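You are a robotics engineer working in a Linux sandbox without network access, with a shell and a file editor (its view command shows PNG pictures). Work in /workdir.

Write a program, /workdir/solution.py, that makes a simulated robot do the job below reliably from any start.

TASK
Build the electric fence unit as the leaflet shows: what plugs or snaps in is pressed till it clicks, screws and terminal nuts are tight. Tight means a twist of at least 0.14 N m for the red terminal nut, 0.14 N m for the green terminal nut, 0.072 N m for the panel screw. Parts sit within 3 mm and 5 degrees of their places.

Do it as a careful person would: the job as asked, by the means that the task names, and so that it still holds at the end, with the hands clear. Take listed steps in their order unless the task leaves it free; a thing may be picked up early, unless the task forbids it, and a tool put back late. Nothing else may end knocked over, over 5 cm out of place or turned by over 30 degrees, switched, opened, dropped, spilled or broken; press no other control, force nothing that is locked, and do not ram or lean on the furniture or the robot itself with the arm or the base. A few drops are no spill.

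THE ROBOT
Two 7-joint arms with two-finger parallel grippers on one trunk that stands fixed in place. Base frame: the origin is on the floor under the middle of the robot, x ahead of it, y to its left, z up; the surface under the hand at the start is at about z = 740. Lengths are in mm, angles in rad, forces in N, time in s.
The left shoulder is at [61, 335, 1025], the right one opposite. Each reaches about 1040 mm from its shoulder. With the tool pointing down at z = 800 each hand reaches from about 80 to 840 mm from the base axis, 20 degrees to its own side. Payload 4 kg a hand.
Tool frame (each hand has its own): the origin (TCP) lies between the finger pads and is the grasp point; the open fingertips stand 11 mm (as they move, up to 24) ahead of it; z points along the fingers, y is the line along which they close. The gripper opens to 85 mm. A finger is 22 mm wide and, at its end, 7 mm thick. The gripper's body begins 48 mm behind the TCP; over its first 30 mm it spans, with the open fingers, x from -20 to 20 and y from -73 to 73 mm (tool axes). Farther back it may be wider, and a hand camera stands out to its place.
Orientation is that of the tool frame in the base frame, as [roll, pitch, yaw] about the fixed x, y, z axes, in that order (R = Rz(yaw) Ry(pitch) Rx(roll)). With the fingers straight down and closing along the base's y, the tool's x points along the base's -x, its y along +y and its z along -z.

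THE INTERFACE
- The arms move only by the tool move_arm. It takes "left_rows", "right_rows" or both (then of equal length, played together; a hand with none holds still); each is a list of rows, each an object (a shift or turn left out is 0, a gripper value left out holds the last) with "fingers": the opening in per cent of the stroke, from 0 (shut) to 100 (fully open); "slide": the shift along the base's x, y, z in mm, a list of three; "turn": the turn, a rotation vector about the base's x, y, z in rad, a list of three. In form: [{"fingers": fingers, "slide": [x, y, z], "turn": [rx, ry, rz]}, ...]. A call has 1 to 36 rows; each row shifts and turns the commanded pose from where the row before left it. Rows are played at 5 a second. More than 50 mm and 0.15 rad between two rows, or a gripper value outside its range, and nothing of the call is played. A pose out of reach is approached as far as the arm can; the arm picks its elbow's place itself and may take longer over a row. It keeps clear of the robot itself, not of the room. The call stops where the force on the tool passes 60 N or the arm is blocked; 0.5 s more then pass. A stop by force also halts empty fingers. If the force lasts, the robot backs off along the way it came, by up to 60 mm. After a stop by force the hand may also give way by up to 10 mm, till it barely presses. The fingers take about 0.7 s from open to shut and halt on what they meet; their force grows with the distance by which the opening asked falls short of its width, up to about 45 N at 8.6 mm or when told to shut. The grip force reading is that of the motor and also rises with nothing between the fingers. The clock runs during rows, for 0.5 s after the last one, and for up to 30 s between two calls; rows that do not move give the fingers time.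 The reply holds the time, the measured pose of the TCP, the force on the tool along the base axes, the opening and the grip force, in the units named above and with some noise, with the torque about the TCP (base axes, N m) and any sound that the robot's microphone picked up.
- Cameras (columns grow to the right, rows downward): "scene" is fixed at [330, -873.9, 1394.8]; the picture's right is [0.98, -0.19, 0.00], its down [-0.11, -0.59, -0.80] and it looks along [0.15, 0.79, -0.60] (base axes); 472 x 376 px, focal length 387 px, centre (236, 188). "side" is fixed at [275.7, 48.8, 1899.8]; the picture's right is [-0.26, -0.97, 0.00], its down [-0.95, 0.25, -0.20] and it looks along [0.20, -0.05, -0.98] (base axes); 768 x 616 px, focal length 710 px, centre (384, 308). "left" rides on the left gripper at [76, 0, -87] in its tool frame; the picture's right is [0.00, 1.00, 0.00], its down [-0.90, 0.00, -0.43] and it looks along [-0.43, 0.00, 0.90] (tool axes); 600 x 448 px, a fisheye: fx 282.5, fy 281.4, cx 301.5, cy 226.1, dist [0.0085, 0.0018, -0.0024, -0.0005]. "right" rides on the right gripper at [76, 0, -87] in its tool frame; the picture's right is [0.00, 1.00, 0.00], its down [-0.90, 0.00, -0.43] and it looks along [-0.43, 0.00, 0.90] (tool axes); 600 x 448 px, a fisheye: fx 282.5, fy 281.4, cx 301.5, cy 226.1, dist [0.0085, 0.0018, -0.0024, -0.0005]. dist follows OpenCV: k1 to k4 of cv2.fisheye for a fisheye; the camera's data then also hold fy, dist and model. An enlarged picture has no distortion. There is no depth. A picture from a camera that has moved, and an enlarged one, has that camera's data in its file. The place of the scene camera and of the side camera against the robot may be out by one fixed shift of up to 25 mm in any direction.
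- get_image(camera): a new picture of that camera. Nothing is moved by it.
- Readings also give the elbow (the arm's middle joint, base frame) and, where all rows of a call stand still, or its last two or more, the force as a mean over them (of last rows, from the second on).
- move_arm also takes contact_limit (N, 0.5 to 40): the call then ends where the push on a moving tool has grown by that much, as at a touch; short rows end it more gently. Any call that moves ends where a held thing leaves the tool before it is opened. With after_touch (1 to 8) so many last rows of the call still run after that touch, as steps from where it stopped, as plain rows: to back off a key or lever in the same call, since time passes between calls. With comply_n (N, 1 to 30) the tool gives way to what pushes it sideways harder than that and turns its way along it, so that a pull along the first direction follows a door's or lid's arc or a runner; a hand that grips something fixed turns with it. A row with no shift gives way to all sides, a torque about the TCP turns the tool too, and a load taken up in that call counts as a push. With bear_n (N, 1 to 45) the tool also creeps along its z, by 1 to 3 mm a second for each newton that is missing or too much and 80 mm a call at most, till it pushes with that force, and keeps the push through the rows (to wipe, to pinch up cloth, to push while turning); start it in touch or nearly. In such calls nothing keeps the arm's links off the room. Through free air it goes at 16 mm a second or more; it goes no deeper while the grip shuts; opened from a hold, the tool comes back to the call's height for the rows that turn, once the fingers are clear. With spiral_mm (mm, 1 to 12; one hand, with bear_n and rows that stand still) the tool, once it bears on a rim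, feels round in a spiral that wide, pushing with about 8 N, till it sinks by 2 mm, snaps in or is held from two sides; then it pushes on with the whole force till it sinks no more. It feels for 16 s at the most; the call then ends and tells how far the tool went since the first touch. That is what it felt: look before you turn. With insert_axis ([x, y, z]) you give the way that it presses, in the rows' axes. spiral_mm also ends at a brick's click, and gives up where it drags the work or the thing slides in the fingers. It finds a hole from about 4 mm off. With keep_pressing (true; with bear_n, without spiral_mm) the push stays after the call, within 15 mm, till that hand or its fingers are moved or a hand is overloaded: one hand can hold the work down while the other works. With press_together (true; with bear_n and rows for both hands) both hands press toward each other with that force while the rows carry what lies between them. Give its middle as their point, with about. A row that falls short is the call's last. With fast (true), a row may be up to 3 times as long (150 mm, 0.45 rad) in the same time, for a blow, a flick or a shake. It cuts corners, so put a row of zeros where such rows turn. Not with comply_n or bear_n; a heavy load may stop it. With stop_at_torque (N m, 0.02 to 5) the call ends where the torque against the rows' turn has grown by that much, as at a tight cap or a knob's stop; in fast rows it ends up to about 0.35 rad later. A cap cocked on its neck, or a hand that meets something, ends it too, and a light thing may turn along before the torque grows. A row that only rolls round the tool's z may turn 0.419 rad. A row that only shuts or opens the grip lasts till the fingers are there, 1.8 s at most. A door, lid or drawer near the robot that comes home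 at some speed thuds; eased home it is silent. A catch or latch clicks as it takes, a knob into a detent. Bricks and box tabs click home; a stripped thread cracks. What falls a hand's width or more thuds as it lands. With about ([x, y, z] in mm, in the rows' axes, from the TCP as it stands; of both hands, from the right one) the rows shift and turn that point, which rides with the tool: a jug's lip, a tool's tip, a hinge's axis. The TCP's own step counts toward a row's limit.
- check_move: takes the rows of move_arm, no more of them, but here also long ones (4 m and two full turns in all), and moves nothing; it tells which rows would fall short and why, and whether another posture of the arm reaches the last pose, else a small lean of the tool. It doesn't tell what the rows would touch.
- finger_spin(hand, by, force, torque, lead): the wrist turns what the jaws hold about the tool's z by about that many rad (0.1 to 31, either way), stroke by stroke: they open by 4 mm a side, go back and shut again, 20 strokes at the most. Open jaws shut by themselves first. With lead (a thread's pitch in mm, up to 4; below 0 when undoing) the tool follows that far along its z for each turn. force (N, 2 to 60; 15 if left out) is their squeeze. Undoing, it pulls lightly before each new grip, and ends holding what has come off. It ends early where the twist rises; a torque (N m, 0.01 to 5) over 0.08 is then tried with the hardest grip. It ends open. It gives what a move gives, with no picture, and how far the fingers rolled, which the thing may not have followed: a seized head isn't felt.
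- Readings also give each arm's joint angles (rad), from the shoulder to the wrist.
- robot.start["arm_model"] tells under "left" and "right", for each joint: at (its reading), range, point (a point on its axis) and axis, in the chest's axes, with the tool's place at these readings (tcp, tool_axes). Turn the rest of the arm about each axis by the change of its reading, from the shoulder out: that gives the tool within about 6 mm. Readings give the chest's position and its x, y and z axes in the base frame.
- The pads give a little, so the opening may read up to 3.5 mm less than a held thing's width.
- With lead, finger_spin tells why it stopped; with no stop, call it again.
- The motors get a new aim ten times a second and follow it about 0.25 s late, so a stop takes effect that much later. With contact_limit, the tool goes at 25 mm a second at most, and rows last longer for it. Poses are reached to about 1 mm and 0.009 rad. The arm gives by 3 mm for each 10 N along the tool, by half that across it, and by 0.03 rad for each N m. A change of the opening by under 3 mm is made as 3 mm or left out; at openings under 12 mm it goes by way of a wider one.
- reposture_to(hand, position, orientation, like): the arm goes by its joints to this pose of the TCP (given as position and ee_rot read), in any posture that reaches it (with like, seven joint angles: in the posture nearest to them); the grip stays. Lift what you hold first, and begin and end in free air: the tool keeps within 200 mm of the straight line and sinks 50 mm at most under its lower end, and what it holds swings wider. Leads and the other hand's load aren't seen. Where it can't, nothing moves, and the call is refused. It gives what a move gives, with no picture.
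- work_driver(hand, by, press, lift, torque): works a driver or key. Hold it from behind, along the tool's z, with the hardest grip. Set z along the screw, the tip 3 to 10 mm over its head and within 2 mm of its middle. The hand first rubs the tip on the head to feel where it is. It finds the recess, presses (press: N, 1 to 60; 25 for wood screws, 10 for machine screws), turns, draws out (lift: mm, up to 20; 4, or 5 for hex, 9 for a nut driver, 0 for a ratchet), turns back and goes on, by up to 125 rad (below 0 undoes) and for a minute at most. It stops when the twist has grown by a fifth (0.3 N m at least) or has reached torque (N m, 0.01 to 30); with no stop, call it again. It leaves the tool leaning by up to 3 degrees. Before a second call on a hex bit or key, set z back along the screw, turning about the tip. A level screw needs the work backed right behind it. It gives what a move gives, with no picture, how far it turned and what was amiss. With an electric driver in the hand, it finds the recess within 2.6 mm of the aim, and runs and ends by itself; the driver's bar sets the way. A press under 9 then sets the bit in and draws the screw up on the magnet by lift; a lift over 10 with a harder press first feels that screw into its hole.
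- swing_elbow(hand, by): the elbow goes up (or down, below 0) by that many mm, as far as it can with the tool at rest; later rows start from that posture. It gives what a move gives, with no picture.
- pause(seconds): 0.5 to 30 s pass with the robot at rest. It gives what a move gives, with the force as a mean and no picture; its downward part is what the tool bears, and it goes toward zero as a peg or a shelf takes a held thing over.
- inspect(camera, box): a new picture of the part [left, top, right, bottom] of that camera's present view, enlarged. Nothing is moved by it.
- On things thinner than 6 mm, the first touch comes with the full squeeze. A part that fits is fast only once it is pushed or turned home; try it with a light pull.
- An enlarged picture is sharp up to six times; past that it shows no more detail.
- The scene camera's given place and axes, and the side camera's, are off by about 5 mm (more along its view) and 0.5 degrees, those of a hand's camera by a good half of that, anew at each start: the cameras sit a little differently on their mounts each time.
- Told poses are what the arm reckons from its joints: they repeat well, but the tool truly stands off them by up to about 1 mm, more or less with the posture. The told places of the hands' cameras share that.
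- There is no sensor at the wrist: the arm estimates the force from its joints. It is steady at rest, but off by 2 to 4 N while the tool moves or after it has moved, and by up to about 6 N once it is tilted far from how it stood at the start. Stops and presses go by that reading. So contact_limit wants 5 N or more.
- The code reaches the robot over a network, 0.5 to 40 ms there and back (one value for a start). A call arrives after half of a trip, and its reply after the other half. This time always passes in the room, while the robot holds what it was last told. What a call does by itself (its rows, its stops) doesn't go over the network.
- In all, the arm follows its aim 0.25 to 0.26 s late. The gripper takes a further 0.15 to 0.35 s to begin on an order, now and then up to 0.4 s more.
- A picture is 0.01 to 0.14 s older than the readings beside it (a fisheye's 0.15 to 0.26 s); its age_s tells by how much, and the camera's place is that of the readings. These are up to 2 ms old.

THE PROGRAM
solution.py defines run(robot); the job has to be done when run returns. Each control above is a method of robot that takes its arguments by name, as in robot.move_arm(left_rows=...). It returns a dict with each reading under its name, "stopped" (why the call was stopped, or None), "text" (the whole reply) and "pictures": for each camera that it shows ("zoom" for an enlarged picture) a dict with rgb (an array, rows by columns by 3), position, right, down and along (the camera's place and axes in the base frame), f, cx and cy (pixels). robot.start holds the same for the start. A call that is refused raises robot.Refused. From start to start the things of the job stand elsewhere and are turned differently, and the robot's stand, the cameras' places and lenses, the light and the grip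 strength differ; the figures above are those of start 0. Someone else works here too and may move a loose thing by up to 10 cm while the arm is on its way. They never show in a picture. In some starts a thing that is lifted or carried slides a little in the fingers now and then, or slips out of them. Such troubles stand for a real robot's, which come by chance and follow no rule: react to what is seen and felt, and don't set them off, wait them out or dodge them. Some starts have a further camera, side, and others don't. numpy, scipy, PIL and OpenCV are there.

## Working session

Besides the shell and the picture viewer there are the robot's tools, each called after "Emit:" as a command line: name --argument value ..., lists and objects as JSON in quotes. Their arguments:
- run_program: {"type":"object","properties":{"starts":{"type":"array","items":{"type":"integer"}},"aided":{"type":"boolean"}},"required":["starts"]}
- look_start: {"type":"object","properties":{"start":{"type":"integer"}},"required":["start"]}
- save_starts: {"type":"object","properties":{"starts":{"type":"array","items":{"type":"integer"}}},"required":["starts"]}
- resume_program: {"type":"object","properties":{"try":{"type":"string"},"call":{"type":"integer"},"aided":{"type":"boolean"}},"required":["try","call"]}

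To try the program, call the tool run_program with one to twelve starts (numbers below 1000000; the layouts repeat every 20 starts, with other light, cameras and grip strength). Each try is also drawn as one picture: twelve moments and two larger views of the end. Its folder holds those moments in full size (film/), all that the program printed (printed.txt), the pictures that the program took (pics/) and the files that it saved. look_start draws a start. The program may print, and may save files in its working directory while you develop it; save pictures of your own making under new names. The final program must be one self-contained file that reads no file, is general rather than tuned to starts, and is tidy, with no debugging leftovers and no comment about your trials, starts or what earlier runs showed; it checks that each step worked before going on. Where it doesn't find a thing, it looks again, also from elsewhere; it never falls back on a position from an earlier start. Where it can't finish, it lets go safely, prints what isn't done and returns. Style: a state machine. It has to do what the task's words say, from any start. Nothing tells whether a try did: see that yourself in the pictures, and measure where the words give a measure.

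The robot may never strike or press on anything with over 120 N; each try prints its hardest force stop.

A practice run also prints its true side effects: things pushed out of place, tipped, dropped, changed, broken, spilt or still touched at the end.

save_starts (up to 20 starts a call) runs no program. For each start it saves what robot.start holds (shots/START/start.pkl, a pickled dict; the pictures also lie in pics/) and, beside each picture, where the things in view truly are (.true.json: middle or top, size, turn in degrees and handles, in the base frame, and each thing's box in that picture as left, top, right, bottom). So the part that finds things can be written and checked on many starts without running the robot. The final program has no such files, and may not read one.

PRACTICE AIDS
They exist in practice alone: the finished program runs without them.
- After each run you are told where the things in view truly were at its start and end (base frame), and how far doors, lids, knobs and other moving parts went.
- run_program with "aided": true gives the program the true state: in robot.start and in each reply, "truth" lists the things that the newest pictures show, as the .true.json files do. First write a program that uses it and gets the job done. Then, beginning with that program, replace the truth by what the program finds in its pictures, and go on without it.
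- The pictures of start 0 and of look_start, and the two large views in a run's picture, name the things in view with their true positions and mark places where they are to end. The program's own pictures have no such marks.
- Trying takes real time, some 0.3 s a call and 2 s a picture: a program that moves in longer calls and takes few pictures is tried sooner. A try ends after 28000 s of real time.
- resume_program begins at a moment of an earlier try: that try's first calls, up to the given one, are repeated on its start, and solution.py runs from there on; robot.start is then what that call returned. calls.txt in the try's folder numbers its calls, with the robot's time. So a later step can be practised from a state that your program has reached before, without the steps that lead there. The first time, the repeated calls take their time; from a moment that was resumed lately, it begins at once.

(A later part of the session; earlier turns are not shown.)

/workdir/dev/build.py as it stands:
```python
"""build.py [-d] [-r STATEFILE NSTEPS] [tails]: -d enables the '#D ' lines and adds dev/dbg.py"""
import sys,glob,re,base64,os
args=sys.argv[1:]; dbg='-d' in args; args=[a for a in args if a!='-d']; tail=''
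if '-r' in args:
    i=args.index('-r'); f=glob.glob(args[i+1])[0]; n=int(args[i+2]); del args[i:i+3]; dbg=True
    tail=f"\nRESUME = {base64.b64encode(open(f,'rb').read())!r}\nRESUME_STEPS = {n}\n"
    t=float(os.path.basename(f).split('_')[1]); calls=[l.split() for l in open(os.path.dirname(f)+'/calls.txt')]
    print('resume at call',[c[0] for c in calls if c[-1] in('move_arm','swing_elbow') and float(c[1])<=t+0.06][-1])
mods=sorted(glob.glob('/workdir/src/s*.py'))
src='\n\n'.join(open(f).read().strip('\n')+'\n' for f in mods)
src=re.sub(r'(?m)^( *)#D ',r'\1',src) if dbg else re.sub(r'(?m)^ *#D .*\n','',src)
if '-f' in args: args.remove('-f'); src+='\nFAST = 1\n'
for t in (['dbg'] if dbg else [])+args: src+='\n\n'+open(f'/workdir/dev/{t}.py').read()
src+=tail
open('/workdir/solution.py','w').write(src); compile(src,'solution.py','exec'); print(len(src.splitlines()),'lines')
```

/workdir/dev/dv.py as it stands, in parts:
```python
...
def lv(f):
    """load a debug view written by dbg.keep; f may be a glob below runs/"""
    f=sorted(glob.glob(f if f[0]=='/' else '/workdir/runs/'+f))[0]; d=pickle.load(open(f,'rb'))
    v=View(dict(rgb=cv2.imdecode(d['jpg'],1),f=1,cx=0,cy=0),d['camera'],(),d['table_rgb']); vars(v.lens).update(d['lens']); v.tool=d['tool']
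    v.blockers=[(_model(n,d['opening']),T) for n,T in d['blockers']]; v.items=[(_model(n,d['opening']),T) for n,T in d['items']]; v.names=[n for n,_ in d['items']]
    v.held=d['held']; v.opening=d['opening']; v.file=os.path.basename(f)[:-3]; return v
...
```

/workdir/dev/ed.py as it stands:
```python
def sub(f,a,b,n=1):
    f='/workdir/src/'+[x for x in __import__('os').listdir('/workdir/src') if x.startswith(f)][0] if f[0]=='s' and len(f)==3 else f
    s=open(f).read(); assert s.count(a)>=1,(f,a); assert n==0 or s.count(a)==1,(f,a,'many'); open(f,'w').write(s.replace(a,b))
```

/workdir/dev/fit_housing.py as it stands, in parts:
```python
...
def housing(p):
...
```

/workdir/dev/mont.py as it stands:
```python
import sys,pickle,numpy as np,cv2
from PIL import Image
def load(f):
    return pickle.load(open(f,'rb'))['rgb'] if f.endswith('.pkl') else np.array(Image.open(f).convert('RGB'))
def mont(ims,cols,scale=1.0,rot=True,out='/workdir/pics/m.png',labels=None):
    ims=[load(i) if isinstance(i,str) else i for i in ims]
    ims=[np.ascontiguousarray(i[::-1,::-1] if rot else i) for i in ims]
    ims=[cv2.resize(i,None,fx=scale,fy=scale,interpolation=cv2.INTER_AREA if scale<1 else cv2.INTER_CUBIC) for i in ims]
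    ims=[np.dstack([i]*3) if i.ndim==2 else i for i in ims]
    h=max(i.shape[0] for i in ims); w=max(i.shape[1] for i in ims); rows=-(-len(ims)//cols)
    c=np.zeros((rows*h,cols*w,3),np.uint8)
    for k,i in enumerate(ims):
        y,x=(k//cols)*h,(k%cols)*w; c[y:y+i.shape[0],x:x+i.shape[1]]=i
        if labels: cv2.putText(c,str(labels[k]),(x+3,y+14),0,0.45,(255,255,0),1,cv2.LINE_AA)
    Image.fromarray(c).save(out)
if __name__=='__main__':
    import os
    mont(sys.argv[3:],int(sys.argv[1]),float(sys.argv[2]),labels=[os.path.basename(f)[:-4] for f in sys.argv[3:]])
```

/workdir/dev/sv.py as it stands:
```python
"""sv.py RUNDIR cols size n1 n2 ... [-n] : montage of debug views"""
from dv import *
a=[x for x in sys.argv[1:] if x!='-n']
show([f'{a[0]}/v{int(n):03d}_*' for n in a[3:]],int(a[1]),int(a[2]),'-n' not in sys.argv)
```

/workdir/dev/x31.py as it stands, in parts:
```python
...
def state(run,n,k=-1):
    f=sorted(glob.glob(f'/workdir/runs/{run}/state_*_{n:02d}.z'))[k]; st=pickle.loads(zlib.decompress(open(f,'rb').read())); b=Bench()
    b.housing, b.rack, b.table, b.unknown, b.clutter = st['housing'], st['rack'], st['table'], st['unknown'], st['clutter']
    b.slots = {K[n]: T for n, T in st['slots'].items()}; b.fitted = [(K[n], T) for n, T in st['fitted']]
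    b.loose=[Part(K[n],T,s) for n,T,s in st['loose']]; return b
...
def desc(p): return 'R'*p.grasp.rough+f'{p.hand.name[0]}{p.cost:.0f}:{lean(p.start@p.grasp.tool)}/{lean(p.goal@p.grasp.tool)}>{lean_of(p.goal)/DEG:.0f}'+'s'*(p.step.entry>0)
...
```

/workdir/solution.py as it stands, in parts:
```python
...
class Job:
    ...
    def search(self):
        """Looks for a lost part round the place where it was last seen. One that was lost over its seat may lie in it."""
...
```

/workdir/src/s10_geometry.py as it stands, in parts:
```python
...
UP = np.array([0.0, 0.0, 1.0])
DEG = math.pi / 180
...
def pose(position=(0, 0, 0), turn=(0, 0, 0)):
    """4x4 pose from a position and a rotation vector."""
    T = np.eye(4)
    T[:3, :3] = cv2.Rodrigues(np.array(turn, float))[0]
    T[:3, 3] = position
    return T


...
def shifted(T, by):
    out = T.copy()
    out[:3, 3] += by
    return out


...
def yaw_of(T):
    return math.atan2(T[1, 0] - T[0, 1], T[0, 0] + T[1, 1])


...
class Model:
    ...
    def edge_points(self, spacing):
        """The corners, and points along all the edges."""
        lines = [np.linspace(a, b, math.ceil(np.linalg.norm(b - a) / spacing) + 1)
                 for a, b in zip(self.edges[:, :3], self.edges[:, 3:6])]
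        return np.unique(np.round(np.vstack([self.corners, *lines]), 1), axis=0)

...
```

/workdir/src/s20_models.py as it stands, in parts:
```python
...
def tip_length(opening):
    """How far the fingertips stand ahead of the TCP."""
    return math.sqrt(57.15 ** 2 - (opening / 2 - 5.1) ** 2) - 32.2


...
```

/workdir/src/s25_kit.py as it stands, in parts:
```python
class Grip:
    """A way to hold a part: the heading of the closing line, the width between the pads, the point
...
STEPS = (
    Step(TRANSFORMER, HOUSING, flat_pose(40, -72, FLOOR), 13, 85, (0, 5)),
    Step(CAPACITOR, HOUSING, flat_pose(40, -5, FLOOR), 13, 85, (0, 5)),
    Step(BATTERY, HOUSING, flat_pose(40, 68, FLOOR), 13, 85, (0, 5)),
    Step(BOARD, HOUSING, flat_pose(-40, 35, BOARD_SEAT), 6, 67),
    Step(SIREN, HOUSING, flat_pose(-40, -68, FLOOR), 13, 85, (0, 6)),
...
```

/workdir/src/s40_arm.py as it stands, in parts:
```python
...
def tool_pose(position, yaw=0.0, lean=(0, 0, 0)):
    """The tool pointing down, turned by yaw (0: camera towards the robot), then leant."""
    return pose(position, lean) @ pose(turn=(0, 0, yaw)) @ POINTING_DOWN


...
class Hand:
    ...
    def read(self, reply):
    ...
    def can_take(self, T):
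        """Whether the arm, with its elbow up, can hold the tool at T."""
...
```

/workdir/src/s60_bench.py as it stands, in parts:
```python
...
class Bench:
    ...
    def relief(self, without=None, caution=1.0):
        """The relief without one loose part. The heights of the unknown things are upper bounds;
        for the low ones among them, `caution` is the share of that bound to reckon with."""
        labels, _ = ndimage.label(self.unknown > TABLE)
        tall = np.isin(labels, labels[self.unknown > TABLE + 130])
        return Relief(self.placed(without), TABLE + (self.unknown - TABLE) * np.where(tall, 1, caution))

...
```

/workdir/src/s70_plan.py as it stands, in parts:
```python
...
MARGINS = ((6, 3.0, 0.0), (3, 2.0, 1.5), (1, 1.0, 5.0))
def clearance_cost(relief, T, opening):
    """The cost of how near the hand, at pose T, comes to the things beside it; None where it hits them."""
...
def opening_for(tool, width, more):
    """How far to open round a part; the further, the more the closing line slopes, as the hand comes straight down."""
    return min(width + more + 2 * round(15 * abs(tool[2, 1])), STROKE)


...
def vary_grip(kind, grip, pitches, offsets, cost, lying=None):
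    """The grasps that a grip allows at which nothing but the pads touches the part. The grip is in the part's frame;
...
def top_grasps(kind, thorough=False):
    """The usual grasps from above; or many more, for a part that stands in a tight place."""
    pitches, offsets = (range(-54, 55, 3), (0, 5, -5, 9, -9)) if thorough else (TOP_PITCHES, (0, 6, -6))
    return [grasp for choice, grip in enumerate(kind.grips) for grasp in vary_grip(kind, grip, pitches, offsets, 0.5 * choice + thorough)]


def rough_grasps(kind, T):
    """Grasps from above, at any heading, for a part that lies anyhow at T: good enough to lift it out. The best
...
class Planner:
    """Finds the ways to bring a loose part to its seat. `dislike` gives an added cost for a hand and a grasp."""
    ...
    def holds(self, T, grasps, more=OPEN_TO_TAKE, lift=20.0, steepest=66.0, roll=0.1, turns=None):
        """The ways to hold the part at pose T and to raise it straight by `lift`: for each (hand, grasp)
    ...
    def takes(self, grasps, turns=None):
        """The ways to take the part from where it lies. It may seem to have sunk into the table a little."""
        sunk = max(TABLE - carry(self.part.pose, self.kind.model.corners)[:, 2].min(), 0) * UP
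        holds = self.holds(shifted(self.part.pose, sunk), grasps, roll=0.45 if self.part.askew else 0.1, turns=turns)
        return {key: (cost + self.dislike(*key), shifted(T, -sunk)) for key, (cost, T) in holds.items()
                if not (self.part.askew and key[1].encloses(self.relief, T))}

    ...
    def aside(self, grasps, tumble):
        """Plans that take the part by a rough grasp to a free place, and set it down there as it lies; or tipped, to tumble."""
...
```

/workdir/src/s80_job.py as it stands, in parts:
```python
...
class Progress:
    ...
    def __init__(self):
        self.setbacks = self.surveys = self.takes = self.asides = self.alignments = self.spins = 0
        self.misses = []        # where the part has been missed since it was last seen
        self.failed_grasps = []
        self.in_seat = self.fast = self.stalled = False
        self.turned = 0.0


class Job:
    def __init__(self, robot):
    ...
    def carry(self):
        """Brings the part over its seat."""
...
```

```bash
cd /workdir; cat dev/drops2.py
```

```text
# deliberate drops, closed loop, to practise the recovery
P_DROP = 0.42
LIMIT = 2500
MOST_SETBACKS = 8
_X = dict(rng=None, plan={})
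_choose, _carry, _insert = Job.choose, Job.carry, Job.insert
def choose(self):
    if _X['rng'] is None:
        _X['rng'] = rng = np.random.default_rng(int(abs(self.bench.housing[0, 3] * 100000)))
        for s in STEPS:
            if rng.random() < P_DROP: _X['plan'][s] = rng.choice(['lift', 'way', 'way', 'way', 'hover', 'descent'])
        note('DROPS', [(s.kind.name, str(m)) for s, m in _X['plan'].items()])
    if _D['t'] > LIMIT: _X['plan'] = {}
    return _choose(self)
def _drop(job, poses, i, how):
    hand = job.hand; _X['plan'].pop(job.todo[0])
    rows = hand.rows(poses[:i + 1]); rows[max(len(rows) - 3, 0)]['fingers'] = float(min(100, (hand.opening + 12) / 0.85))
    hand.read(job.robot.move_arm(**{hand.name + '_rows': rows})); hand.play([], rest=3); hand.grip(0)
    note('DROP', job.part.kind.name, how, carry(inverse(job.bench.housing), carry(hand.pose @ job.held, job.part.kind.model.middle)))
    raise Setback('dropped')
def carry_(self):
    hand, rng = self.hand, _X['rng']; how = _X['plan'].get(self.todo[0])
    if how is None or how == 'descent': return _carry(self)
    if how == 'lift': _drop(self, [shifted(hand.pose, rng.uniform(2, 30) * UP)], 0, how)
    go = hand.go
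    def go2(poses, opening=None, **o):
        if 'rest' in o and how == 'way': _drop(self, poses, int(rng.integers(len(poses))), how)
        return go(poses, opening, **o)
    hand.go = go2
    try: state = _carry(self)
    finally: del hand.go
    _drop(self, [shifted(hand.pose, (*rng.normal(0, 1.5, 2), 0))], 0, how)
def insert(self):
    hand, rng, step = self.hand, _X['rng'], self.plan.step
    if _X['plan'].get(self.todo[0]) == 'descent':
        room = max(self.proud() - (step.entry - self.offset[2, 3]) - 4, 1)
        _drop(self, [shifted(hand.pose, (*rng.normal(0, 1.5, 2), -rng.uniform(0, room)))], 0, 'descent')
    return _insert(self)
carry_.__name__ = 'carry'
Job.choose, Job.carry, Job.insert = choose, carry_, insert
```

```bash
cd /workdir; cat src/s20_models.py; sed -n 1,175p src/s10_geometry.py | grep -n "^def \|^class \|    def " 
```

```text
# ----------------------------------------------------------------------------
# The kit. A part's frame has its origin in the middle of its foot and the axes
# that it has when fitted: x to the back of the unit, y to its left, z up.
# ----------------------------------------------------------------------------

TABLE = 740.0
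RIM = 83.0
FLOOR = 10.0
BOARD_SEAT = 28.0
SOCKET_TOP = 10.6
PANEL_TOP = 18.0
RACK_SLOT = 9.0
POSTS = ((0, 108), (0, -108))
ROCKER_HOLES = tuple((-52, y) for y in (92, 62, 32, 2))
STUDS = {"red": (50, -30), "green": (50, -85)}


def housing_model(with_inside=False):
    solids = [box(3, 240, 0, RIM, "white", (x, 0), "none") for x in (83.5, -83.5)]
    solids += [box(170, 3, 0, RIM, "white", (0, y), "none") for y in (118.5, -118.5)]
    solids += [turned([(14, 0), (14, RIM)], "white", at, "none", 12) for at in POSTS]
    solids += [box(170, 240, 0, FLOOR, "white", edges="none"), box(198, 268, 0, 8, "wood", edges="none")]
    for a, b in itertools.product((1, -1), repeat=2):
        solids += [box(13, 46, 8, 22, "wood", (a * 92, b * 111), "none"), box(46, 13, 8, 22, "wood", (a * 76, b * 127), "none")]
    marks = [circle(d, RIM, at) for at in POSTS for d in (5, 14)]
    if with_inside:
        marks += [rectangle(sx, sy, 22, (40, y)) for sx, sy, y in ((52, 58, -72), (38, 62, -5), (46, 78, 68))]
        marks += [circle(d, 22.6, (-40, -68)) for d in (43.3, 49.5)]
    return Model(solids, marks, [rectangle(170, 240, RIM), rectangle(164, 234, RIM)[::-1]])


def block_model(sx, sy, height, radius, colour, terminal, label, extra=()):
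    terminals = [box(8, 6, height - 1, height + 1.6, "gold", (0, y)) for y in (terminal, -terminal)]
    labels = [box(0.2, 0.8 * sy, label, label + 11, "any", (x, 0)) for x in (sx / 2, -sx / 2)]
    return Model([rounded_box(sx, sy, 0, height, radius, colour, edges="outline"), *terminals, *labels, *extra])


def siren_model():
    return Model([turned([(39.6, 0), (41.8, 1.2), (41.8, 32.9), (35.6, 36)], "black"),
                  turned([(27.7, 35), (27.7, 36.3)], "yellow"), turned([(8, 35), (8, 36.4)], "black")])


def board_model():
    solids = [box(56, 110, 0, 2, "green"), box(28, 16, 2, 31.5, "metal", (0, 2.9)),
              box(12, 22, 2, SOCKET_TOP, "orange", (0, 33.9)), box(22, 11, 2, SOCKET_TOP, "red", (0, -22)),
              box(22, 11, 2, SOCKET_TOP, "yellow", (0, -43))]
    solids += [turned([(7.5, 2), (7.5, 13)], "any", at, "none", 8) for at in ((21, 33), (-22, 42), (-17, 17), (19, -31))]
    return Model(solids, [circle(2.8, 2, (x, y), 10) for x in (24, -24) for y in (51, -51)])


def plug(sx, sy, height, colour):
    """A plug's foot, with its chamfer."""
    return Solid(np.vstack([rectangle(sx - 2.4, sy - 2.4, 0), rectangle(sx, sy, 1.2), rectangle(sx, sy, height)]), colour)


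def fuse_model(colour):
    return Model([rounded_box(19, 5, 7, 21, 1.0, colour), plug(14, 3.4, 7, "any")])


def relay_model():
    return Model([rounded_box(22, 22, 7, 29, 0.9, "orange"), plug(4.2, 14.2, 7, "any")])


def panel_model():
    z = PANEL_TOP
    solids = [box(178, 248, 0, z, "white"), rounded_box(16, 102, 42, 52, 1.5, "black", edges="outline")]
    solids += [box(15, 10, z, 43, "black", (0, y), "none") for y in (46, -46)]
    solids += [box(5, 236, z - 1, z + 0.1, "red", (-83, 0), "none")]
    solids += [turned([(29.7, z), (29.7, z + 2)], colour, at) for colour, at in STUDS.items()]
    solids += [turned([(6, z), (6, 38)], "any", at, "none", 8) for at in (*STUDS.values(), (-52, -46))]
    holes = [rectangle(19.8, 13.8, z, at) for at in ROCKER_HOLES] + [circle(5.6, z, at, 12) for at in POSTS]
    holes += [rectangle(22.4, 44.4, z, (52, 62)), circle(12.4, z, (-52, -94))]
    return Model(solids + [Solid(np.vstack([hole, hole - UP]), "any", "none") for hole in holes], holes)


def screw_model():
    return Model([turned([(3.6, 0), (4.8, 0.7), (4.8, 12)], "metal", sides=12),
                  turned([(9, 12), (9, 14.4), (7.2, 16)], "metal", sides=12)])


def rocker_model(colour):
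    halves = [Solid([(x, y, z) for y in (7.2, -7.2) for x, z in ((0, 17), (0, 21.2), (end, 17), (end, 23.7))], colour)
              for end in (10.5, -10.5)]
    return Model([plug(19.2, 13.2, 13, "black"), rounded_box(24, 18, 13, 17.7, 0.7, "black"), *halves])


def knob_model():
    return Model([turned([(22.5, 0), (21.8, 16.2)], "grey"), turned([(13.8, 16), (13.8, 16.8)], "grey"),
                  turned([(6, -0.05), (6, 1)], "black", sides=12)])


def lamp_model():
    return Model([turned([(9.6, 0), (12, 1.2), (12, 11)], "black"),
                  turned([(15, 11), (18, 12.2), (18, 13.8), (15, 15)], "any"),
                  turned([(11, 15), (15, 17.5), (15, 22), (9, 25)], "amber")])


def display_model():
    return Model([plug(22, 44, 12, "black"), rounded_box(28, 50, 12, 20.3, 0.8, "black"), box(19.2, 42, 19, 20.8, "red")])


def nut_model(colour):
    return Model([turned([(19.8, 0), (19.8, 4.5)], colour),
                  turned([(19.8, 4.5), (25.8, 7), (25.8, 19), (21.8, 21)], colour)])


def tip_length(opening):
    """How far the fingertips stand ahead of the TCP."""
    return math.sqrt(57.15 ** 2 - (opening / 2 - 5.1) ** 2) - 32.2


@functools.lru_cache(None)
def gripper_model(opening, with_body=True):
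    """The hand in its tool frame."""
    tip, inner = tip_length(opening), opening / 2
    solids = []
    for side in (1, -1):
        def piece(half_width, outline):
            return Solid([(x, side * y, z) for x in (half_width, -half_width) for y, z in outline], "black")
        solids += [piece(11, [(inner, tip), (inner + 7.5, tip), (inner + 12.7, tip - 5), (inner + 13.3, tip - 41), (inner, tip - 41)]),
                   piece(13.5, [(inner + 3, tip - 38), (inner + 14, tip - 38.5), (inner + 29, tip - 46), (inner + 33.5, tip - 53), (inner + 3, tip - 56)]),
                   piece(19.5, [(inner + 2, tip - 48), (inner + 14, tip - 48), (20, -90), (6, -80)]),
                   piece(13.5, [(inner + 33.5, tip - 53), (inner + 18, tip - 48), (30, -95), (63 + 0.12 * opening, -64 - 0.28 * opening), (66, -100)])]
    if with_body:
        solids += [box(40, 76, -92, -48, "black"), turned([(80, -150), (80, -92)], "black", sides=8), box(19, 32, -118, -80.5, "black", (-45, 0)),
                   box(66, 50, -120, -80, "black", (68, 0)), box(130, 110, -330, -130, "white", (17, 0))]
    return Model(solids)


@functools.lru_cache(None)
def gripper_points(opening):
    """Points on the hand's edges, and which of them lie behind the fingers' ends."""
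    points = gripper_model(opening).edge_points(4.0)
    return points, points[:, 2] < tip_length(opening) - 25


EMPTY_HOUSING = housing_model(with_inside=True)
RELAY_BODY, RELAY_BLADE = (Model([solid]) for solid in relay_model().solids)
RACK = Model([box(42, 216, 0, 16, "wood")])
10:def pose(position=(0, 0, 0), turn=(0, 0, 0)):
18:def flat_pose(x, y, z, yaw=0.0):
22:def inverse(T):
29:def carry(T, points):
33:def shifted(T, by):
39:def turned_about(T, point, turn):
43:def turn_between(A, B):
48:def slid_to(T, other, point):
54:def yaw_of(T):
58:def lean_of(T):
62:def wrap(angle):
66:def unit(v):
71:def rectangle(sx, sy, z, at=(0, 0)):
76:def circle(diameter, z, at=(0, 0), sides=20):
82:class Solid:
85:    def __init__(self, points, colour, edges="all"):
103:def box(sx, sy, z0, z1, colour, at=(0, 0), edges="all"):
107:def rounded_box(sx, sy, z0, z1, radius, colour, at=(0, 0), edges="all"):
113:def turned(profile, colour, at=(0, 0), edges="all", sides=20):
118:class Model:
121:    def __init__(self, solids, marks=(), brinks=()):
134:    def cast(self, eye, ways, margin=0.0):
146:    def hides(self, eye, points, margin=-0.05):
149:    def gap(self, points):
154:    def edge_points(self, spacing):
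160:    def seen_edges(self, eye, spacing):
```

```bash
cd /workdir; dev/lg 039_start186 1305 1520 | cut -c1-200 | grep -v "rest \|sighting" | head -70; ls runs/039_start186/ | grep -i blackrocker | head -40; ls runs/039_start186/state*
```

```text
1308   touch 2.1 True
1310   pressed 0 1.1 True [0.26 0.13 1.08]
1311   eased 1.1 True [0.06 0.23 1.08]
1311 == release red rocker
1314 == secure red rocker
1314 == verify red rocker
1315   parent [0.17 0.48 0.13] 0.58 0.95
1315   verify red rocker [-0.22 -0.02 -0.  ] [ 0.05 -0.29  0.08] 0.87
1315 == choose black rocker [real 2343 cpu 72 MB 509]
1315 == sight black rocker
1318   sight [3.94 0.13 0.47] -1.0 lean 0 0.84
1318 == prepare black rocker
1318   holds 0 42 0
1318   holds 0 42 0
1318   holds 0 42 0
1318   rough 7200 0
1318   rough 7200 0
1318 SETBACK no hand can take the black rocker to its seat
1318 == recover black rocker
1332 == search black rocker
1338 stock black rocker [859.86  -1.83 739.58] 2 0 0.77
1338 == choose black rocker [real 2396 cpu 88 MB 509]
1338 == sight black rocker
1349   made out  0.89
1349   sight [ -1.46   0.36 -24.46] 159.8 lean 0 0.89
1349 == prepare black rocker
1349   holds 0 42 0
1349   holds 0 42 0
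1349   holds 0 42 0
1349   rough 7200 2
1349   plan left via [521.99 221.97] tilt 0 rough cost 14.0 grasp 6.3 23 lean [ -7.25 -27.05   0.  ] [ -7.25 -27.05   0.  ]
1349 == approach black rocker
1371   hover [-0.15 -0.14 -0.8 ] 0.1 0.94
1375 == take black rocker
1378 == carry black rocker
1388 == align black rocker
1389   in hand [-1.67  0.39  0.32] raw 0.8 [ 0.49  1.9  -9.18] 0.82 0.57
1391 == insert black rocker
1393   touch -2.3 True
1393 == release black rocker
1395 == sight black rocker
1409   made out  0.9
1409   sight [-10.65   2.2   -9.51] 0.8 lean 0 0.9
1409 == prepare black rocker
1409   holds 232 42 42
1409   plan left direct  cost 0.7 grasp 0.0 24 lean [ 0.22 -0.16  0.  ] [0. 0. 0.]
1409 == approach black rocker
1422   hover [ 0.07  0.   -0.62] 0.2 0.94
1426 == take black rocker
1429 == carry black rocker
1433 == align black rocker
1434   in hand [-0.43 -0.68 -0.34] raw -0.7 [-0.28  0.46  0.29] 0.94 0.54
1434   parent [-0.57 -0.18 -0.34] 0.55 0.89
1439 == insert black rocker
1443   touch 2.7 False
1445   pressed 0 1.5 True [ 0.24 -0.43  1.48]
1446   eased 1.5 True [ 0.24 -0.43  1.48]
1446 == release black rocker
1449 == secure black rocker
1449 == verify black rocker
1450   parent [0.07 0.16 0.18] 0.57 0.91
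1450   verify black rocker [-0.04  0.36  0.  ] [0.36 0.22 0.2 ] 0.93
1450 == choose black rocker [real 2610 cpu 117 MB 509]
1450 == sight black rocker
1460   sight [-0.94 -1.2   0.38] -0.3 lean 0 0.97
1460 == prepare black rocker
1460   holds 36 54 0
1460   plan right via [482. -58.] tilt 0  cost 5.9 grasp 1.7 18 lean [ 13.84 -14.44   0.  ] [ 14.14 -14.14   0.  ]
1460 == approach black rocker
1462   hover [-0.82  0.59 -0.7 ] 0.1 0.87
v156_sight_blackrocker.vw
v157_search_blackrocker.vw
v158_search_blackrocker.vw
v159_search_blackrocker.vw
v160_search_blackrocker.vw
v161_slant_blackrocker.vw
v162_slant_blackrocker.vw
v163_slant_blackrocker.vw
v164_sight_blackrocker.vw
v165_hover_blackrocker.vw
v166_held_blackrocker.vw
v167_slant_blackrocker.vw
v168_slant_blackrocker.vw
v169_slant_blackrocker.vw
v170_sight_blackrocker.vw
v171_hover_blackrocker.vw
v172_held_blackrocker.vw
v173_parent_blackrocker.vw
v174_parent_blackrocker.vw
v175_parent_blackrocker.vw
v176_parent_blackrocker.vw
v177_verify_blackrocker.vw
v178_sight_blackrocker.vw
v179_hover_blackrocker.vw
v180_held_blackrocker.vw
v181_slant_blackrocker.vw
v182_slant_blackrocker.vw
v183_slant_blackrocker.vw
v184_sight_blackrocker.vw
v185_hover_blackrocker.vw
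v186_held_blackrocker.vw
v187_parent_blackrocker.vw
v188_parent_blackrocker.vw
v189_parent_blackrocker.vw
v190_parent_blackrocker.vw
v191_verify_blackrocker.vw
v192_sight_blackrocker.vw
v193_hover_blackrocker.vw
v194_held_blackrocker.vw
v195_parent_blackrocker.vw
runs/039_start186/state_0096.5_00.z
runs/039_start186/state_0158.6_01.z
runs/039_start186/state_0184.7_01.z
runs/039_start186/state_0236.8_02.z
runs/039_start186/state_0276.6_03.z
runs/039_start186/state_0314.9_04.z
runs/039_start186/state_0353.4_05.z
runs/039_start186/state_0392.6_06.z
runs/039_start186/state_0439.9_07.z
runs/039_start186/state_0474.7_08.z
runs/039_start186/state_0513.7_09.z
runs/039_start186/state_0898.0_10.z
runs/039_start186/state_1270.6_11.z
runs/039_start186/state_1315.0_12.z
runs/039_start186/state_1337.5_12.z
runs/039_start186/state_1450.3_13.z
runs/039_start186/state_1548.1_14.z
runs/039_start186/state_1600.1_15.z
runs/039_start186/state_1633.5_16.z
runs/039_start186/state_1665.4_17.z
runs/039_start186/state_1757.0_18.z
runs/039_start186/state_2022.9_19.z
runs/039_start186/state_2285.7_20.z
```

```bash
cd /workdir; grep -h "plan.*\|no hand" runs/0*_start{6,26,46,66,86,106,126,146,166}/log.txt 2>/dev/null | grep -i "rough\|no hand" | cut -c1-160; ls -d runs/0*_start{6,26,46,66,86,106,126,146,166} 2>/dev/null; cd dev; cat tplan.py | head -40; python3 sv.py 039_start186 3 420 156 157 161 162 163 165
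```

```text
1212   plan right via [482.03 -57.99] tilt 0 rough cost 14.1 grasp 5.8 22 lean [  7.25 -27.05   0.  ] [  7.25 -27.05   0.  ]
1297   plan left via [522.06 221.99] tilt 0 rough cost 14.0 grasp 6.3 23 lean [ -7.25 -27.05   0.  ] [ -7.25 -27.05   0.  ]
runs/020_start26
runs/026_start46
runs/028_start66
runs/029_start66
runs/030_start66
runs/032_start146
from dv import *
import time
K=KINDS
def fake(name):
    h=Hand.__new__(Hand); h.name=name; h.side=1 if name=='left' else -1; h.shoulder=np.array([61,335*h.side,1025.]); h.mount=NOMINAL_MOUNT; return h
hands=[fake('right'),fake('left')]
def load(s):
    H,loose,rack,table,unk=pickle.load(open(f'/workdir/dev/found{s}.pk','rb'))
    b=Bench(); b.housing=H; b.loose=[Part(K[n],T,True) for n,T in loose]; b.rack=rack; b.table=table; b.unknown=unk; b.slots={p.kind:p.pose for p in b.loose if p.kind.stand}; return b
def lean(T): return round(np.linalg.norm(yaw_and_lean(T)[1])/DEG)
def chain(b,part,st):
    out=[]; asides=0
    for _ in range(5):
        p=next(plans_for(hands,b,part,st,lambda h,g:0,True,part.fallen and not part.askew and asides>0),None)
        if p is None: return out+['NONE'],99
        out.append('R'*p.grasp.rough+f'{p.hand.name[0]}{p.cost:.0f}:{lean(p.start@p.grasp.tool)}/{lean(p.goal@p.grasp.tool)}'+('' if p.step.parent else f'>{lean_of(p.goal)/DEG:.0f}'+'s'*(p.step.entry>0)))
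        if p.step.parent: return out,p.cost+10*(len(out)>1)
        part.pose=p.goal; asides+=p.grasp.rough
        if p.grasp.rough:
            if part.askew or asides>1: return out+['aside'],50
            part.pose=shifted(p.goal,-2*UP)
        if 1.95<lean_of(p.goal)<2.2: return out+['tumble'],50
    return out+['LOOP'],99
def plan_all(b,fall=None,rng=None):
    out=[]
    for st in STEPS:
        t=time.time(); parent=b.pose_of(st.parent)
        part=min((p for p in b.loose if p.kind is st.kind),key=lambda p:np.linalg.norm(p.pose[:3,3]-carry(parent,st.seat[:3,3])))
        if fall is None:
            c,cost=chain(b,part,st)
            if cost>8 or '*' in c[0]: out.append(f'{st.kind.name[:5]}:'+','.join(c))
        elif st.kind.name in fall:
            spots=[s for s,r in b.free_spots(b.relief(part),st.kind.size.max()/2+15) if np.linalg.norm(s-part.middle[:2])<160]
            for rest in st.kind.rests[1:]:
                t=time.time(); T=flat_pose(0,0,0,rng.uniform(0,6.28))@rest; part.pose=shifted(T,(*spots[rng.integers(len(spots))],0)-carry(T,st.kind.model.middle)*(1,1,0))
                c,cost=chain(b,part,st); print(f'   {st.kind.name} tilt {lean_of(rest)/DEG:.0f}',*c,f'[{time.time()-t:.0f}s]',flush=True)
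        if st.snaps:
            top=carry(parent@st.seat,st.kind.model.high[2]*UP)
            if not pushing_poses(hands,b.relief(part),top): out.append('nopush:'+st.kind.name)
        b.loose.remove(part); b.fitted.append((st.kind,b.seat_of(st.parent)@st.seat))
```

View /workdir/pics/m.png

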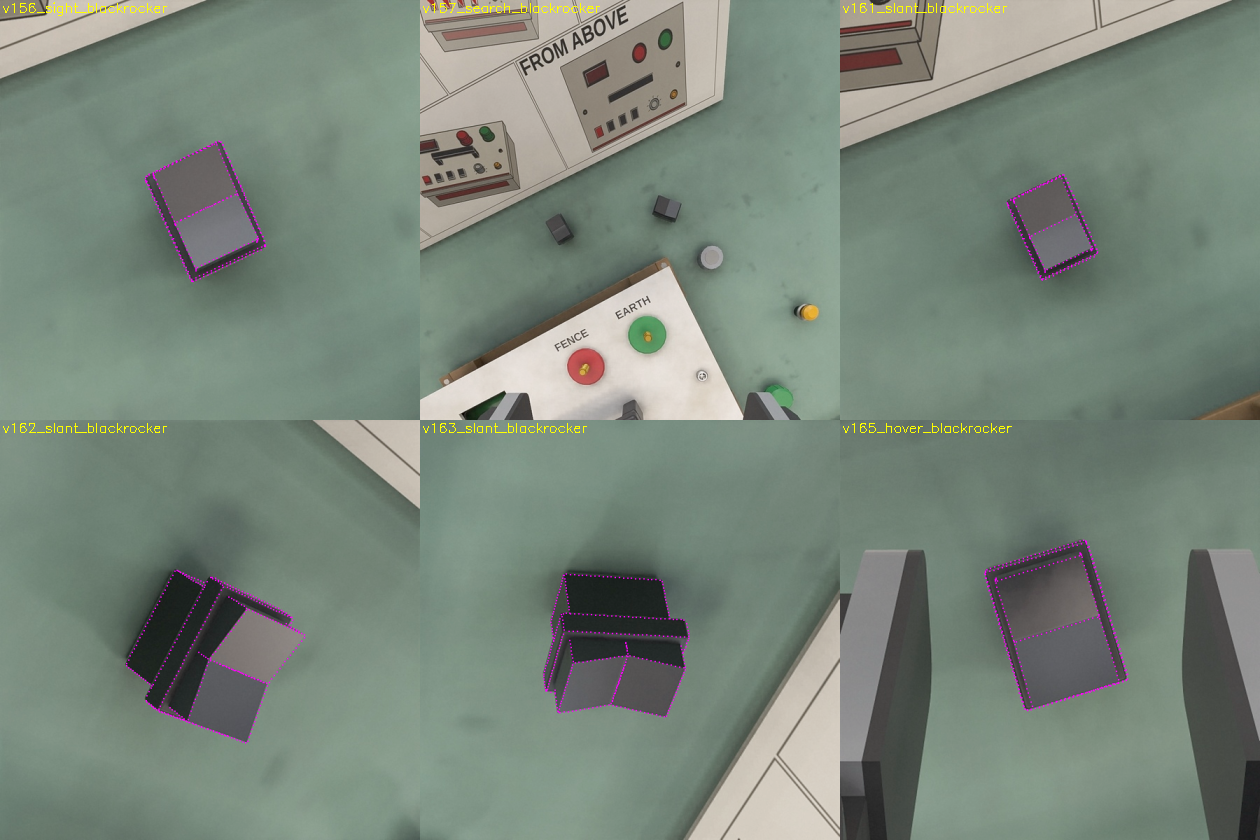

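```bash
cd /workdir/dev; cat > x34.py <<'EOF'
from x31 import *
b=state('039_start186',12,0); st=STEPS[12]
T0=lv(glob.glob('/workdir/runs/039_start186/v156_*')[0]).items[0][1]
part=min([p for p in b.loose if p.kind is st.kind],key=lambda p:np.linalg.norm(p.middle-T0[:3,3]))
print(T0[:3,3],yaw_of(T0)/DEG,b.housing[:3,3])
for d in [(0,0,0),(-1,0,0),(-2,0,0),(1,0,0),(2,0,0),(0,2,0),(0,-2,0),(0,0,1)]:
    part.pose=shifted(T0,d); t=time.time(); G=rough_grasps(part.kind,part.pose); out=[]
    for c in (1,0.6,0):
        P=Planner(hands,b,part,c,lambda h,g:0)
        H=P.takes(G,part.kind.turns[:1]); out.append(len(H))
    H2=P.holds(part.pose,G,roll=0.3,turns=part.kind.turns[:1])
    H3=P.holds(part.pose,top_grasps(part.kind,True),roll=0.3)
    print(d,out,'roll .3:',len(H2),len(H3),round(time.time()-t),flush=True)
EOF
OMP_NUM_THREADS=1 timeout 280 python3 x34.py
```

```text
[861.35  -2.44 739.36] 2.0775517176161444 [690.42  52.45 740.  ]
(0, 0, 0) [1, 1, 1] roll .3: 1 0 15
(-1, 0, 0) [2, 2, 2] roll .3: 2 0 15
(-2, 0, 0) [2, 2, 2] roll .3: 2 0 14
(1, 0, 0) [1, 1, 1] roll .3: 1 0 11
(2, 0, 0) [1, 1, 1] roll .3: 1 0 11
(0, 2, 0) [1, 1, 1] roll .3: 1 0 12
(0, -2, 0) [1, 1, 1] roll .3: 1 0 12
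(0, 0, 1) [1, 1, 1] roll .3: 1 0 11
```

```bash
cd /workdir/dev; cat > x35.py <<'EOF'
from x31 import *
b=state('039_start186',12,0); st=STEPS[12]
T0=lv(glob.glob('/workdir/runs/039_start186/v156_*')[0]).items[0][1]
part=min([p for p in b.loose if p.kind is st.kind],key=lambda p:np.linalg.norm(p.middle-T0[:3,3])); part.pose=T0
f=sorted(glob.glob('/workdir/runs/039_start186/state_*_12.z'))[0]; S=pickle.loads(zlib.decompress(open(f,'rb').read()))
for h in hands: h.shoulder=S['hands'][h.name][2]; print(h.shoulder)
P=Planner(hands,b,part,1,lambda h,g:0); R=P.relief
mid=carry(T0,(0,0,16.5))
for hand in hands:
  for flip in (0,180):
    print(hand.name,'flip',flip,'rows: azimuth of lean; columns: lean 16..44')
    for az in range(-60,61,6):
        row=''
        for ln in range(16,45,1):
            a=az*DEG; lv_=ln*DEG*np.array([math.sin(a),-math.cos(a),0])
            T=tool_pose(mid,a+math.pi+flip*DEG,lv_); T=T@pose((0,0,2.7-tip_length(22)))
            ok=hand.can_take(T) and hand.can_take(shifted(T,20*UP)); c=clearance_cost(R,T,31)
            row+= ('#' if ok and c is not None else 'r' if ok else 'c' if c is not None else '.')
        if '#' in row or ('r' in row and 'c' in row): print(f'{az:4d}',row)
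EOF
OMP_NUM_THREADS=1 timeout 280 python3 x35.py
```

```text
[  58.6 -335.3 1024.7]
[  58.6  335.1 1024.7]
right flip 0 rows: azimuth of lean; columns: lean 16..44
 -18 ccccccccc..............rrrrrr
 -12 ccccccccc.........rrrrrrrrrrr
  -6 ccccccccc......rrrrrrrrrrrrrr
   0 ccccccccc....rrrrrrrrrrrrrrrr
   6 ccccccccc...rrrrrrrrrrrrrrrrr
  12 ccccccccc..rrrrrrrrrrrrrrrrrr
  18 ccccccccc..rrrrrrrrrrrrrrrrrr
  24 ccccccccc..rrrrrrrrrrrrrrrrrr
right flip 180 rows: azimuth of lean; columns: lean 16..44
left flip 0 rows: azimuth of lean; columns: lean 16..44
 -36 ccccccccc...rrrrrrrrrrrrrrrrr
 -30 ccccccccc..rrrrrrrrrrrrrrrrrr
 -24 ccccccccc..rrrrrrrrrrrrrrrrrr
 -18 ccccccccc..rrrrrrrrrrrrrrrrrr
 -12 ccccccccc...rrrrrrrrrrrrrrrrr
  -6 ccccccccc...rrrrrrrrrrrrrrrrr
   0 ccccccccc.....rrrrrrrrrrrrrrr
   6 ccccccccc.......rrrrrrrrrrrrr
  12 ccccccccc..........rrrrrrrrrr
  18 ccccccccc...............rrrrr
left flip 180 rows: azimuth of lean; columns: lean 16..44
```

```bash
cd /workdir/dev; cat > x36.py <<'EOF'
from x31 import *
import dv
b=state('039_start186',12,0); st=STEPS[12]
T0=lv(glob.glob('/workdir/runs/039_start186/v156_*')[0]).items[0][1]
part=min([p for p in b.loose if p.kind is st.kind],key=lambda p:np.linalg.norm(p.middle-T0[:3,3])); part.pose=T0
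f=sorted(glob.glob('/workdir/runs/039_start186/state_*_12.z'))[0]; S=pickle.loads(zlib.decompress(open(f,'rb').read()))
for h in hands: h.shoulder=S['hands'][h.name][2]
def rg(kind,T,nh,pitches,offsets):
    points, middle, grasps = carry(T, kind.model.edge_points(2.0)), carry(T, kind.model.middle)[:2], []
    headings = np.arange(nh) * math.pi / nh
    headings=headings[(headings>0.8)&(headings<2.3)]
    ways = np.stack([np.cos(headings), np.sin(headings)], 1)
    places = (points[:, :2] - middle) @ ways.T
    spans = np.ptp(places, axis=0)
    for rank, depth in enumerate(np.minimum(np.ptp(points[:, 2]) * np.array([0.8, 0.6, 0.4, 0.25]), (20, 14, 9, 6))):
        tips = points[:, 2].max() - depth
        for heading, way, span, upper in zip(headings, ways, spans, places[points[:, 2] > tips - 0.5].T):
            grip = Grip(heading, round(np.ptp(upper)), tips + 3, (3,), middle + way * (upper.min() + upper.max()) / 2)
            for p in pitches:
                for o in offsets:
                    for g in vary_grip(kind, grip, [p], [o], 0, T): g.tag=(round(heading/DEG),rank,p,o); grasps.append(g)
    return grasps
G=rg(part.kind,T0,12,[s*p for p in range(24,35) for s in (1,-1)],(0,4,-4,7,-7,9.6,-9.6)); print(len(G))
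for d in [(0,0,0),(2,0,0),(-2,0,0),(0,0,-1)]:
    part.pose=shifted(T0,d); P=Planner(hands,b,part,1,lambda h,g:0); H=P.holds(part.pose,G,turns=part.kind.turns[:1])
    print(d,sorted((h.name[0],*g.tag,round(c)) for (h,g),(c,_) in H.items()))
EOF
OMP_NUM_THREADS=1 timeout 280 python3 x36.py
```

```text
6160
(0, 0, 0) [('l', 75, 3, 29, 9.6, 9)]
(2, 0, 0) []
(-2, 0, 0) [('l', 75, 3, 28, 7, 9), ('l', 75, 3, 29, 9.6, 9), ('r', 105, 3, 27, 4, 5), ('r', 105, 3, 28, 7, 9)]
(0, 0, -1) []
```

```bash
cd /workdir/dev; cat > e_brush.py <<'EOF'
from ed import sub
sub('s70','''MARGINS = ((6, 3.0, 0.0), (3, 2.0, 1.5), (1, 1.0, 5.0))


def clearance_cost(relief, T, opening):''','''MARGINS = ((6, 3.0, 0.0), (3, 2.0, 1.5), (1, 1.0, 5.0))
BRUSHING = (*MARGINS, (1, -1.0, 12.0), (1, -3.0, 24.0))


def clearance_cost(relief, T, opening, margins=MARGINS):''')
sub('s70','for beside, under, cost in MARGINS:','for beside, under, cost in margins:')
sub('s70','def rough_grasps(kind, T):','def rough_grasps(kind, T, thorough=False):')
sub('s70','''    spans = np.ptp(places, axis=0)
''','''    spans = np.ptp(places, axis=0)
    pitches, offsets = (range(-48, 49), (0, 5, -5, 9.6, -9.6)) if thorough else (range(-48, 49, 4), (0, 7, -7))
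''')
sub('s70','vary_grip(kind, grip, range(-48, 49, 4), (0, 7, -7), cost, T)','vary_grip(kind, grip, pitches, offsets, cost, T)')
sub('s70','''    def __init__(self, hands, bench, part, caution, dislike):
        self.hands, self.bench, self.part, self.kind, self.dislike = hands, bench, part, part.kind, dislike
        self.relief = bench.relief(part, caution)
''','''    def __init__(self, hands, bench, part, caution, dislike, margins=MARGINS):
        self.hands, self.bench, self.part, self.kind, self.dislike = hands, bench, part, part.kind, dislike
        self.relief, self.margins = bench.relief(part, caution), margins
''')
sub('s70','opening_for(tool, grasp.width, more)) if hands','opening_for(tool, grasp.width, more), self.margins) if hands')
sub('s70','''A part that has no way to its seat is first set aside."""''','''A part that has no way to its seat is first set aside;
    as a last resort, by a grasp at which the hand may come to a light touch with what stands beside it."""''')
sub('s70','''        yield from planner.aside(grasps, tip)
''','''        yield from planner.aside(grasps, tip)
    if bold:
        yield from Planner(hands, bench, part, 0, dislike, BRUSHING).aside(rough_grasps(part.kind, part.pose, True), False)
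''')
EOF
python3 e_brush.py; cat > x37.py <<'EOF'
from x31 import *
b=state('039_start186',12,0); st=STEPS[12]
T0=lv(glob.glob('/workdir/runs/039_start186/v156_*')[0]).items[0][1]
part=min([p for p in b.loose if p.kind is st.kind],key=lambda p:np.linalg.norm(p.middle-T0[:3,3]))
f=sorted(glob.glob('/workdir/runs/039_start186/state_*_12.z'))[0]; S=pickle.loads(zlib.decompress(open(f,'rb').read()))
for h in hands: h.shoulder=S['hands'][h.name][2]
t=time.time(); G=rough_grasps(part.kind,T0,True); print(len(G),round(time.time()-t),'s',__import__("resource").getrusage(0).ru_maxrss//1024,'MB')
for d in [(0,0,0),(3,0,0),(6,0,0),(3,0,-1)]:
    part.pose=shifted(T0,d); t=time.time()
    P=Planner(hands,b,part,0,lambda h,g:0,BRUSHING)
    print(d,[desc(p)+f' w{p.grasp.width} z{carry(p.grasp.tool,(0,0,tip_length(p.grasp.width)))[2]:.0f}' for p in itertools.islice(P.aside(G,False),6)][::2],round(time.time()-t),'s',flush=True)
EOF
OMP_NUM_THREADS=1 timeout 500 python3 x37.py; grep -h "chest" -r ../shots/*/start.pkl -c | head -1; python3 - <<'EOF'
import glob,pickle,zlib
for d in sorted(glob.glob('/workdir/runs/039_*')):
    f=sorted(glob.glob(d+'/state_*_00.z'))[0]; S=pickle.loads(zlib.decompress(open(f,'rb').read())); print(d[-3:],S['hands']['left'][2],S['hands']['right'][2])
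EOF
```

```text
46560 62 s 130 MB
(0, 0, 0) ['Rr15:27/27>0 w22 z18', 'Rr16:27/27>0 w22 z18', 'Rl16:28/28>0 w24 z20'] 4 s
(3, 0, 0) ['Rr15:27/27>0 w22 z18', 'Rr16:27/27>0 w22 z18', 'Rl22:28/28>0 w24 z18'] 4 s
(6, 0, 0) ['Rl22:28/28>0 w24 z18', 'Rl23:28/28>0 w24 z18', 'Rl35:29/29>0 w24 z18'] 4 s
(3, 0, -1) ['Rr15:27/27>0 w22 z18', 'Rr16:27/27>0 w22 z18', 'Rl22:28/28>0 w24 z18'] 4 s
4
180 [  60.7  335.5 1024.9] [  57.6 -334.6 1024.9]
181 [  57.1  334.5 1024.9] [  61.  -335.4 1024.9]
182 [  58.9  335.3 1024.9] [  57.3 -334.7 1024.9]
183 [  62.2  334.9 1024.9] [  62.9 -334.5 1024.9]
184 [  64.5  332.7 1024.7] [  59.7 -335.6 1024.7]
185 [  61.   335.1 1024.7] [  58.7 -335.4 1024.7]
186 [  58.6  335.1 1024.7] [  58.6 -335.3 1024.7]
187 [  57.5  334.7 1024.9] [  60.9 -335.3 1024.9]
188 [  57.2  334.6 1024.8] [  59.  -335.3 1024.8]
189 [  64.7  327.4 1024.7] [  59.9 -335.2 1024.7]
```

```bash
cd /workdir; python3 dev/build.py; cat > dev/lint.py <<'EOF'
import ast,re,sys,builtins
src=open('/workdir/solution.py').read(); tree=ast.parse(src)
names=[n.id for n in ast.walk(tree) if isinstance(n,ast.Name) and isinstance(n.ctx,ast.Load)]
attrs=[n.attr for n in ast.walk(tree) if isinstance(n,ast.Attribute) and isinstance(n.ctx,ast.Load)]
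top=set()
for n in tree.body:
    if isinstance(n,(ast.FunctionDef,ast.ClassDef)): top.add(n.name)
    elif isinstance(n,ast.Assign): top|={x.id for t in n.targets for x in ast.walk(t) if isinstance(x,ast.Name)}
    elif isinstance(n,(ast.Import,ast.ImportFrom)): top|={(a.asname or a.name) for a in n.names}
print('unused top',sorted(t for t in top if t not in names))
for c in [n for n in tree.body if isinstance(n,ast.ClassDef)]:
    for f in c.body:
        if isinstance(f,ast.FunctionDef) and not f.name.startswith('__') and f.name not in attrs: print('unused method',c.name,f.name)
st={n.attr for n in ast.walk(tree) if isinstance(n,ast.Attribute) and isinstance(n.ctx,ast.Store)}
print('unused attrs',sorted(st-set(attrs)))
def funcs(body):
    for n in body:
        if isinstance(n,ast.FunctionDef): yield n
        elif isinstance(n,ast.ClassDef): yield from funcs(n.body)
for f in funcs(tree.body):
    S={n.id for n in ast.walk(f) if isinstance(n,ast.Name) and isinstance(n.ctx,ast.Store)}|{a.arg for a in ast.walk(f) if isinstance(a,ast.arg)}|{n.name for n in ast.walk(f) if isinstance(n,(ast.FunctionDef,ast.ExceptHandler)) and n is not f}
    L={n.id for n in ast.walk(f) if isinstance(n,ast.Name) and isinstance(n.ctx,ast.Load)}
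    u=S-L-{'_','self',None}
    if u: print('unused local',f.name,u)
    g=L-S-top-set(dir(builtins))
    if g: print('UNDEFINED',f.name,g)
print('long',[(i+1,len(l)) for i,l in enumerate(src.split('\n')) if len(l)>140])
print([l for l in src.split('\n') if re.search(r'#D|note\(|keep\(|trace\(|open\(|pickle|start \d|truth',l)])
EOF
python3 dev/lint.py; grep -n "#" solution.py | grep -v "# ---" | cut -c1-170; head -30 solution.py
```

```text
2438 lines
unused top ['run']
unused attrs ['force']
long [(312, 155), (314, 151), (316, 146), (1163, 141), (1531, 141), (1534, 146), (1768, 141), (2141, 147)]
[]
16:# Geometry
193:# The kit. A part's frame has its origin in the middle of its foot and the axes
194:# that it has when fitted: x to the back of the unit, y to its left, z up.
456:# Pictures, and fitting models to their edges
461:# Ranges of hue, saturation and value, once the picture is balanced on the table's green.
728:# The arms
1003:# Finding things in pictures
1286:# What stands where on the table
1456:        self.false_leads = []       # (kind, place) for where a part has been sought in vain
1458:        self.slots = {}             # for each fuse, its pose in the rack
1566:# Choosing a hand and a grasp
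1574:# Room beside the hand, room under it, and what it costs to have no more than that.
1839:# The job: a state machine. Each state is a method that returns the next one.
1858:        self.misses = []        # where the part has been missed since it was last seen
1874:        self.held = None        # the part's pose in the tool's frame
1875:        self.offset = None      # the pose in which it is to be let go, in its seat's frame
1876:        self.home = None        # the tool's pose that brings it there
1889:    # What the states share
2012:    # Getting to know the table
2072:    # Taking a part
2183:    # Fitting it
2373:    # When things go wrong
import copy
import functools
import itertools
import math
import re

import cv2
import numpy as np
from scipy import ndimage
from scipy.optimize import least_squares
from scipy.spatial import ConvexHull
from scipy.spatial.transform import Rotation


# ----------------------------------------------------------------------------
# Geometry
# ----------------------------------------------------------------------------

UP = np.array([0.0, 0.0, 1.0])
DEG = math.pi / 180
LEVEL = np.eye(3)


def pose(position=(0, 0, 0), turn=(0, 0, 0)):
    """4x4 pose from a position and a rotation vector."""
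    T = np.eye(4)
    T[:3, :3] = cv2.Rodrigues(np.array(turn, float))[0]
    T[:3, 3] = position
    return T
```

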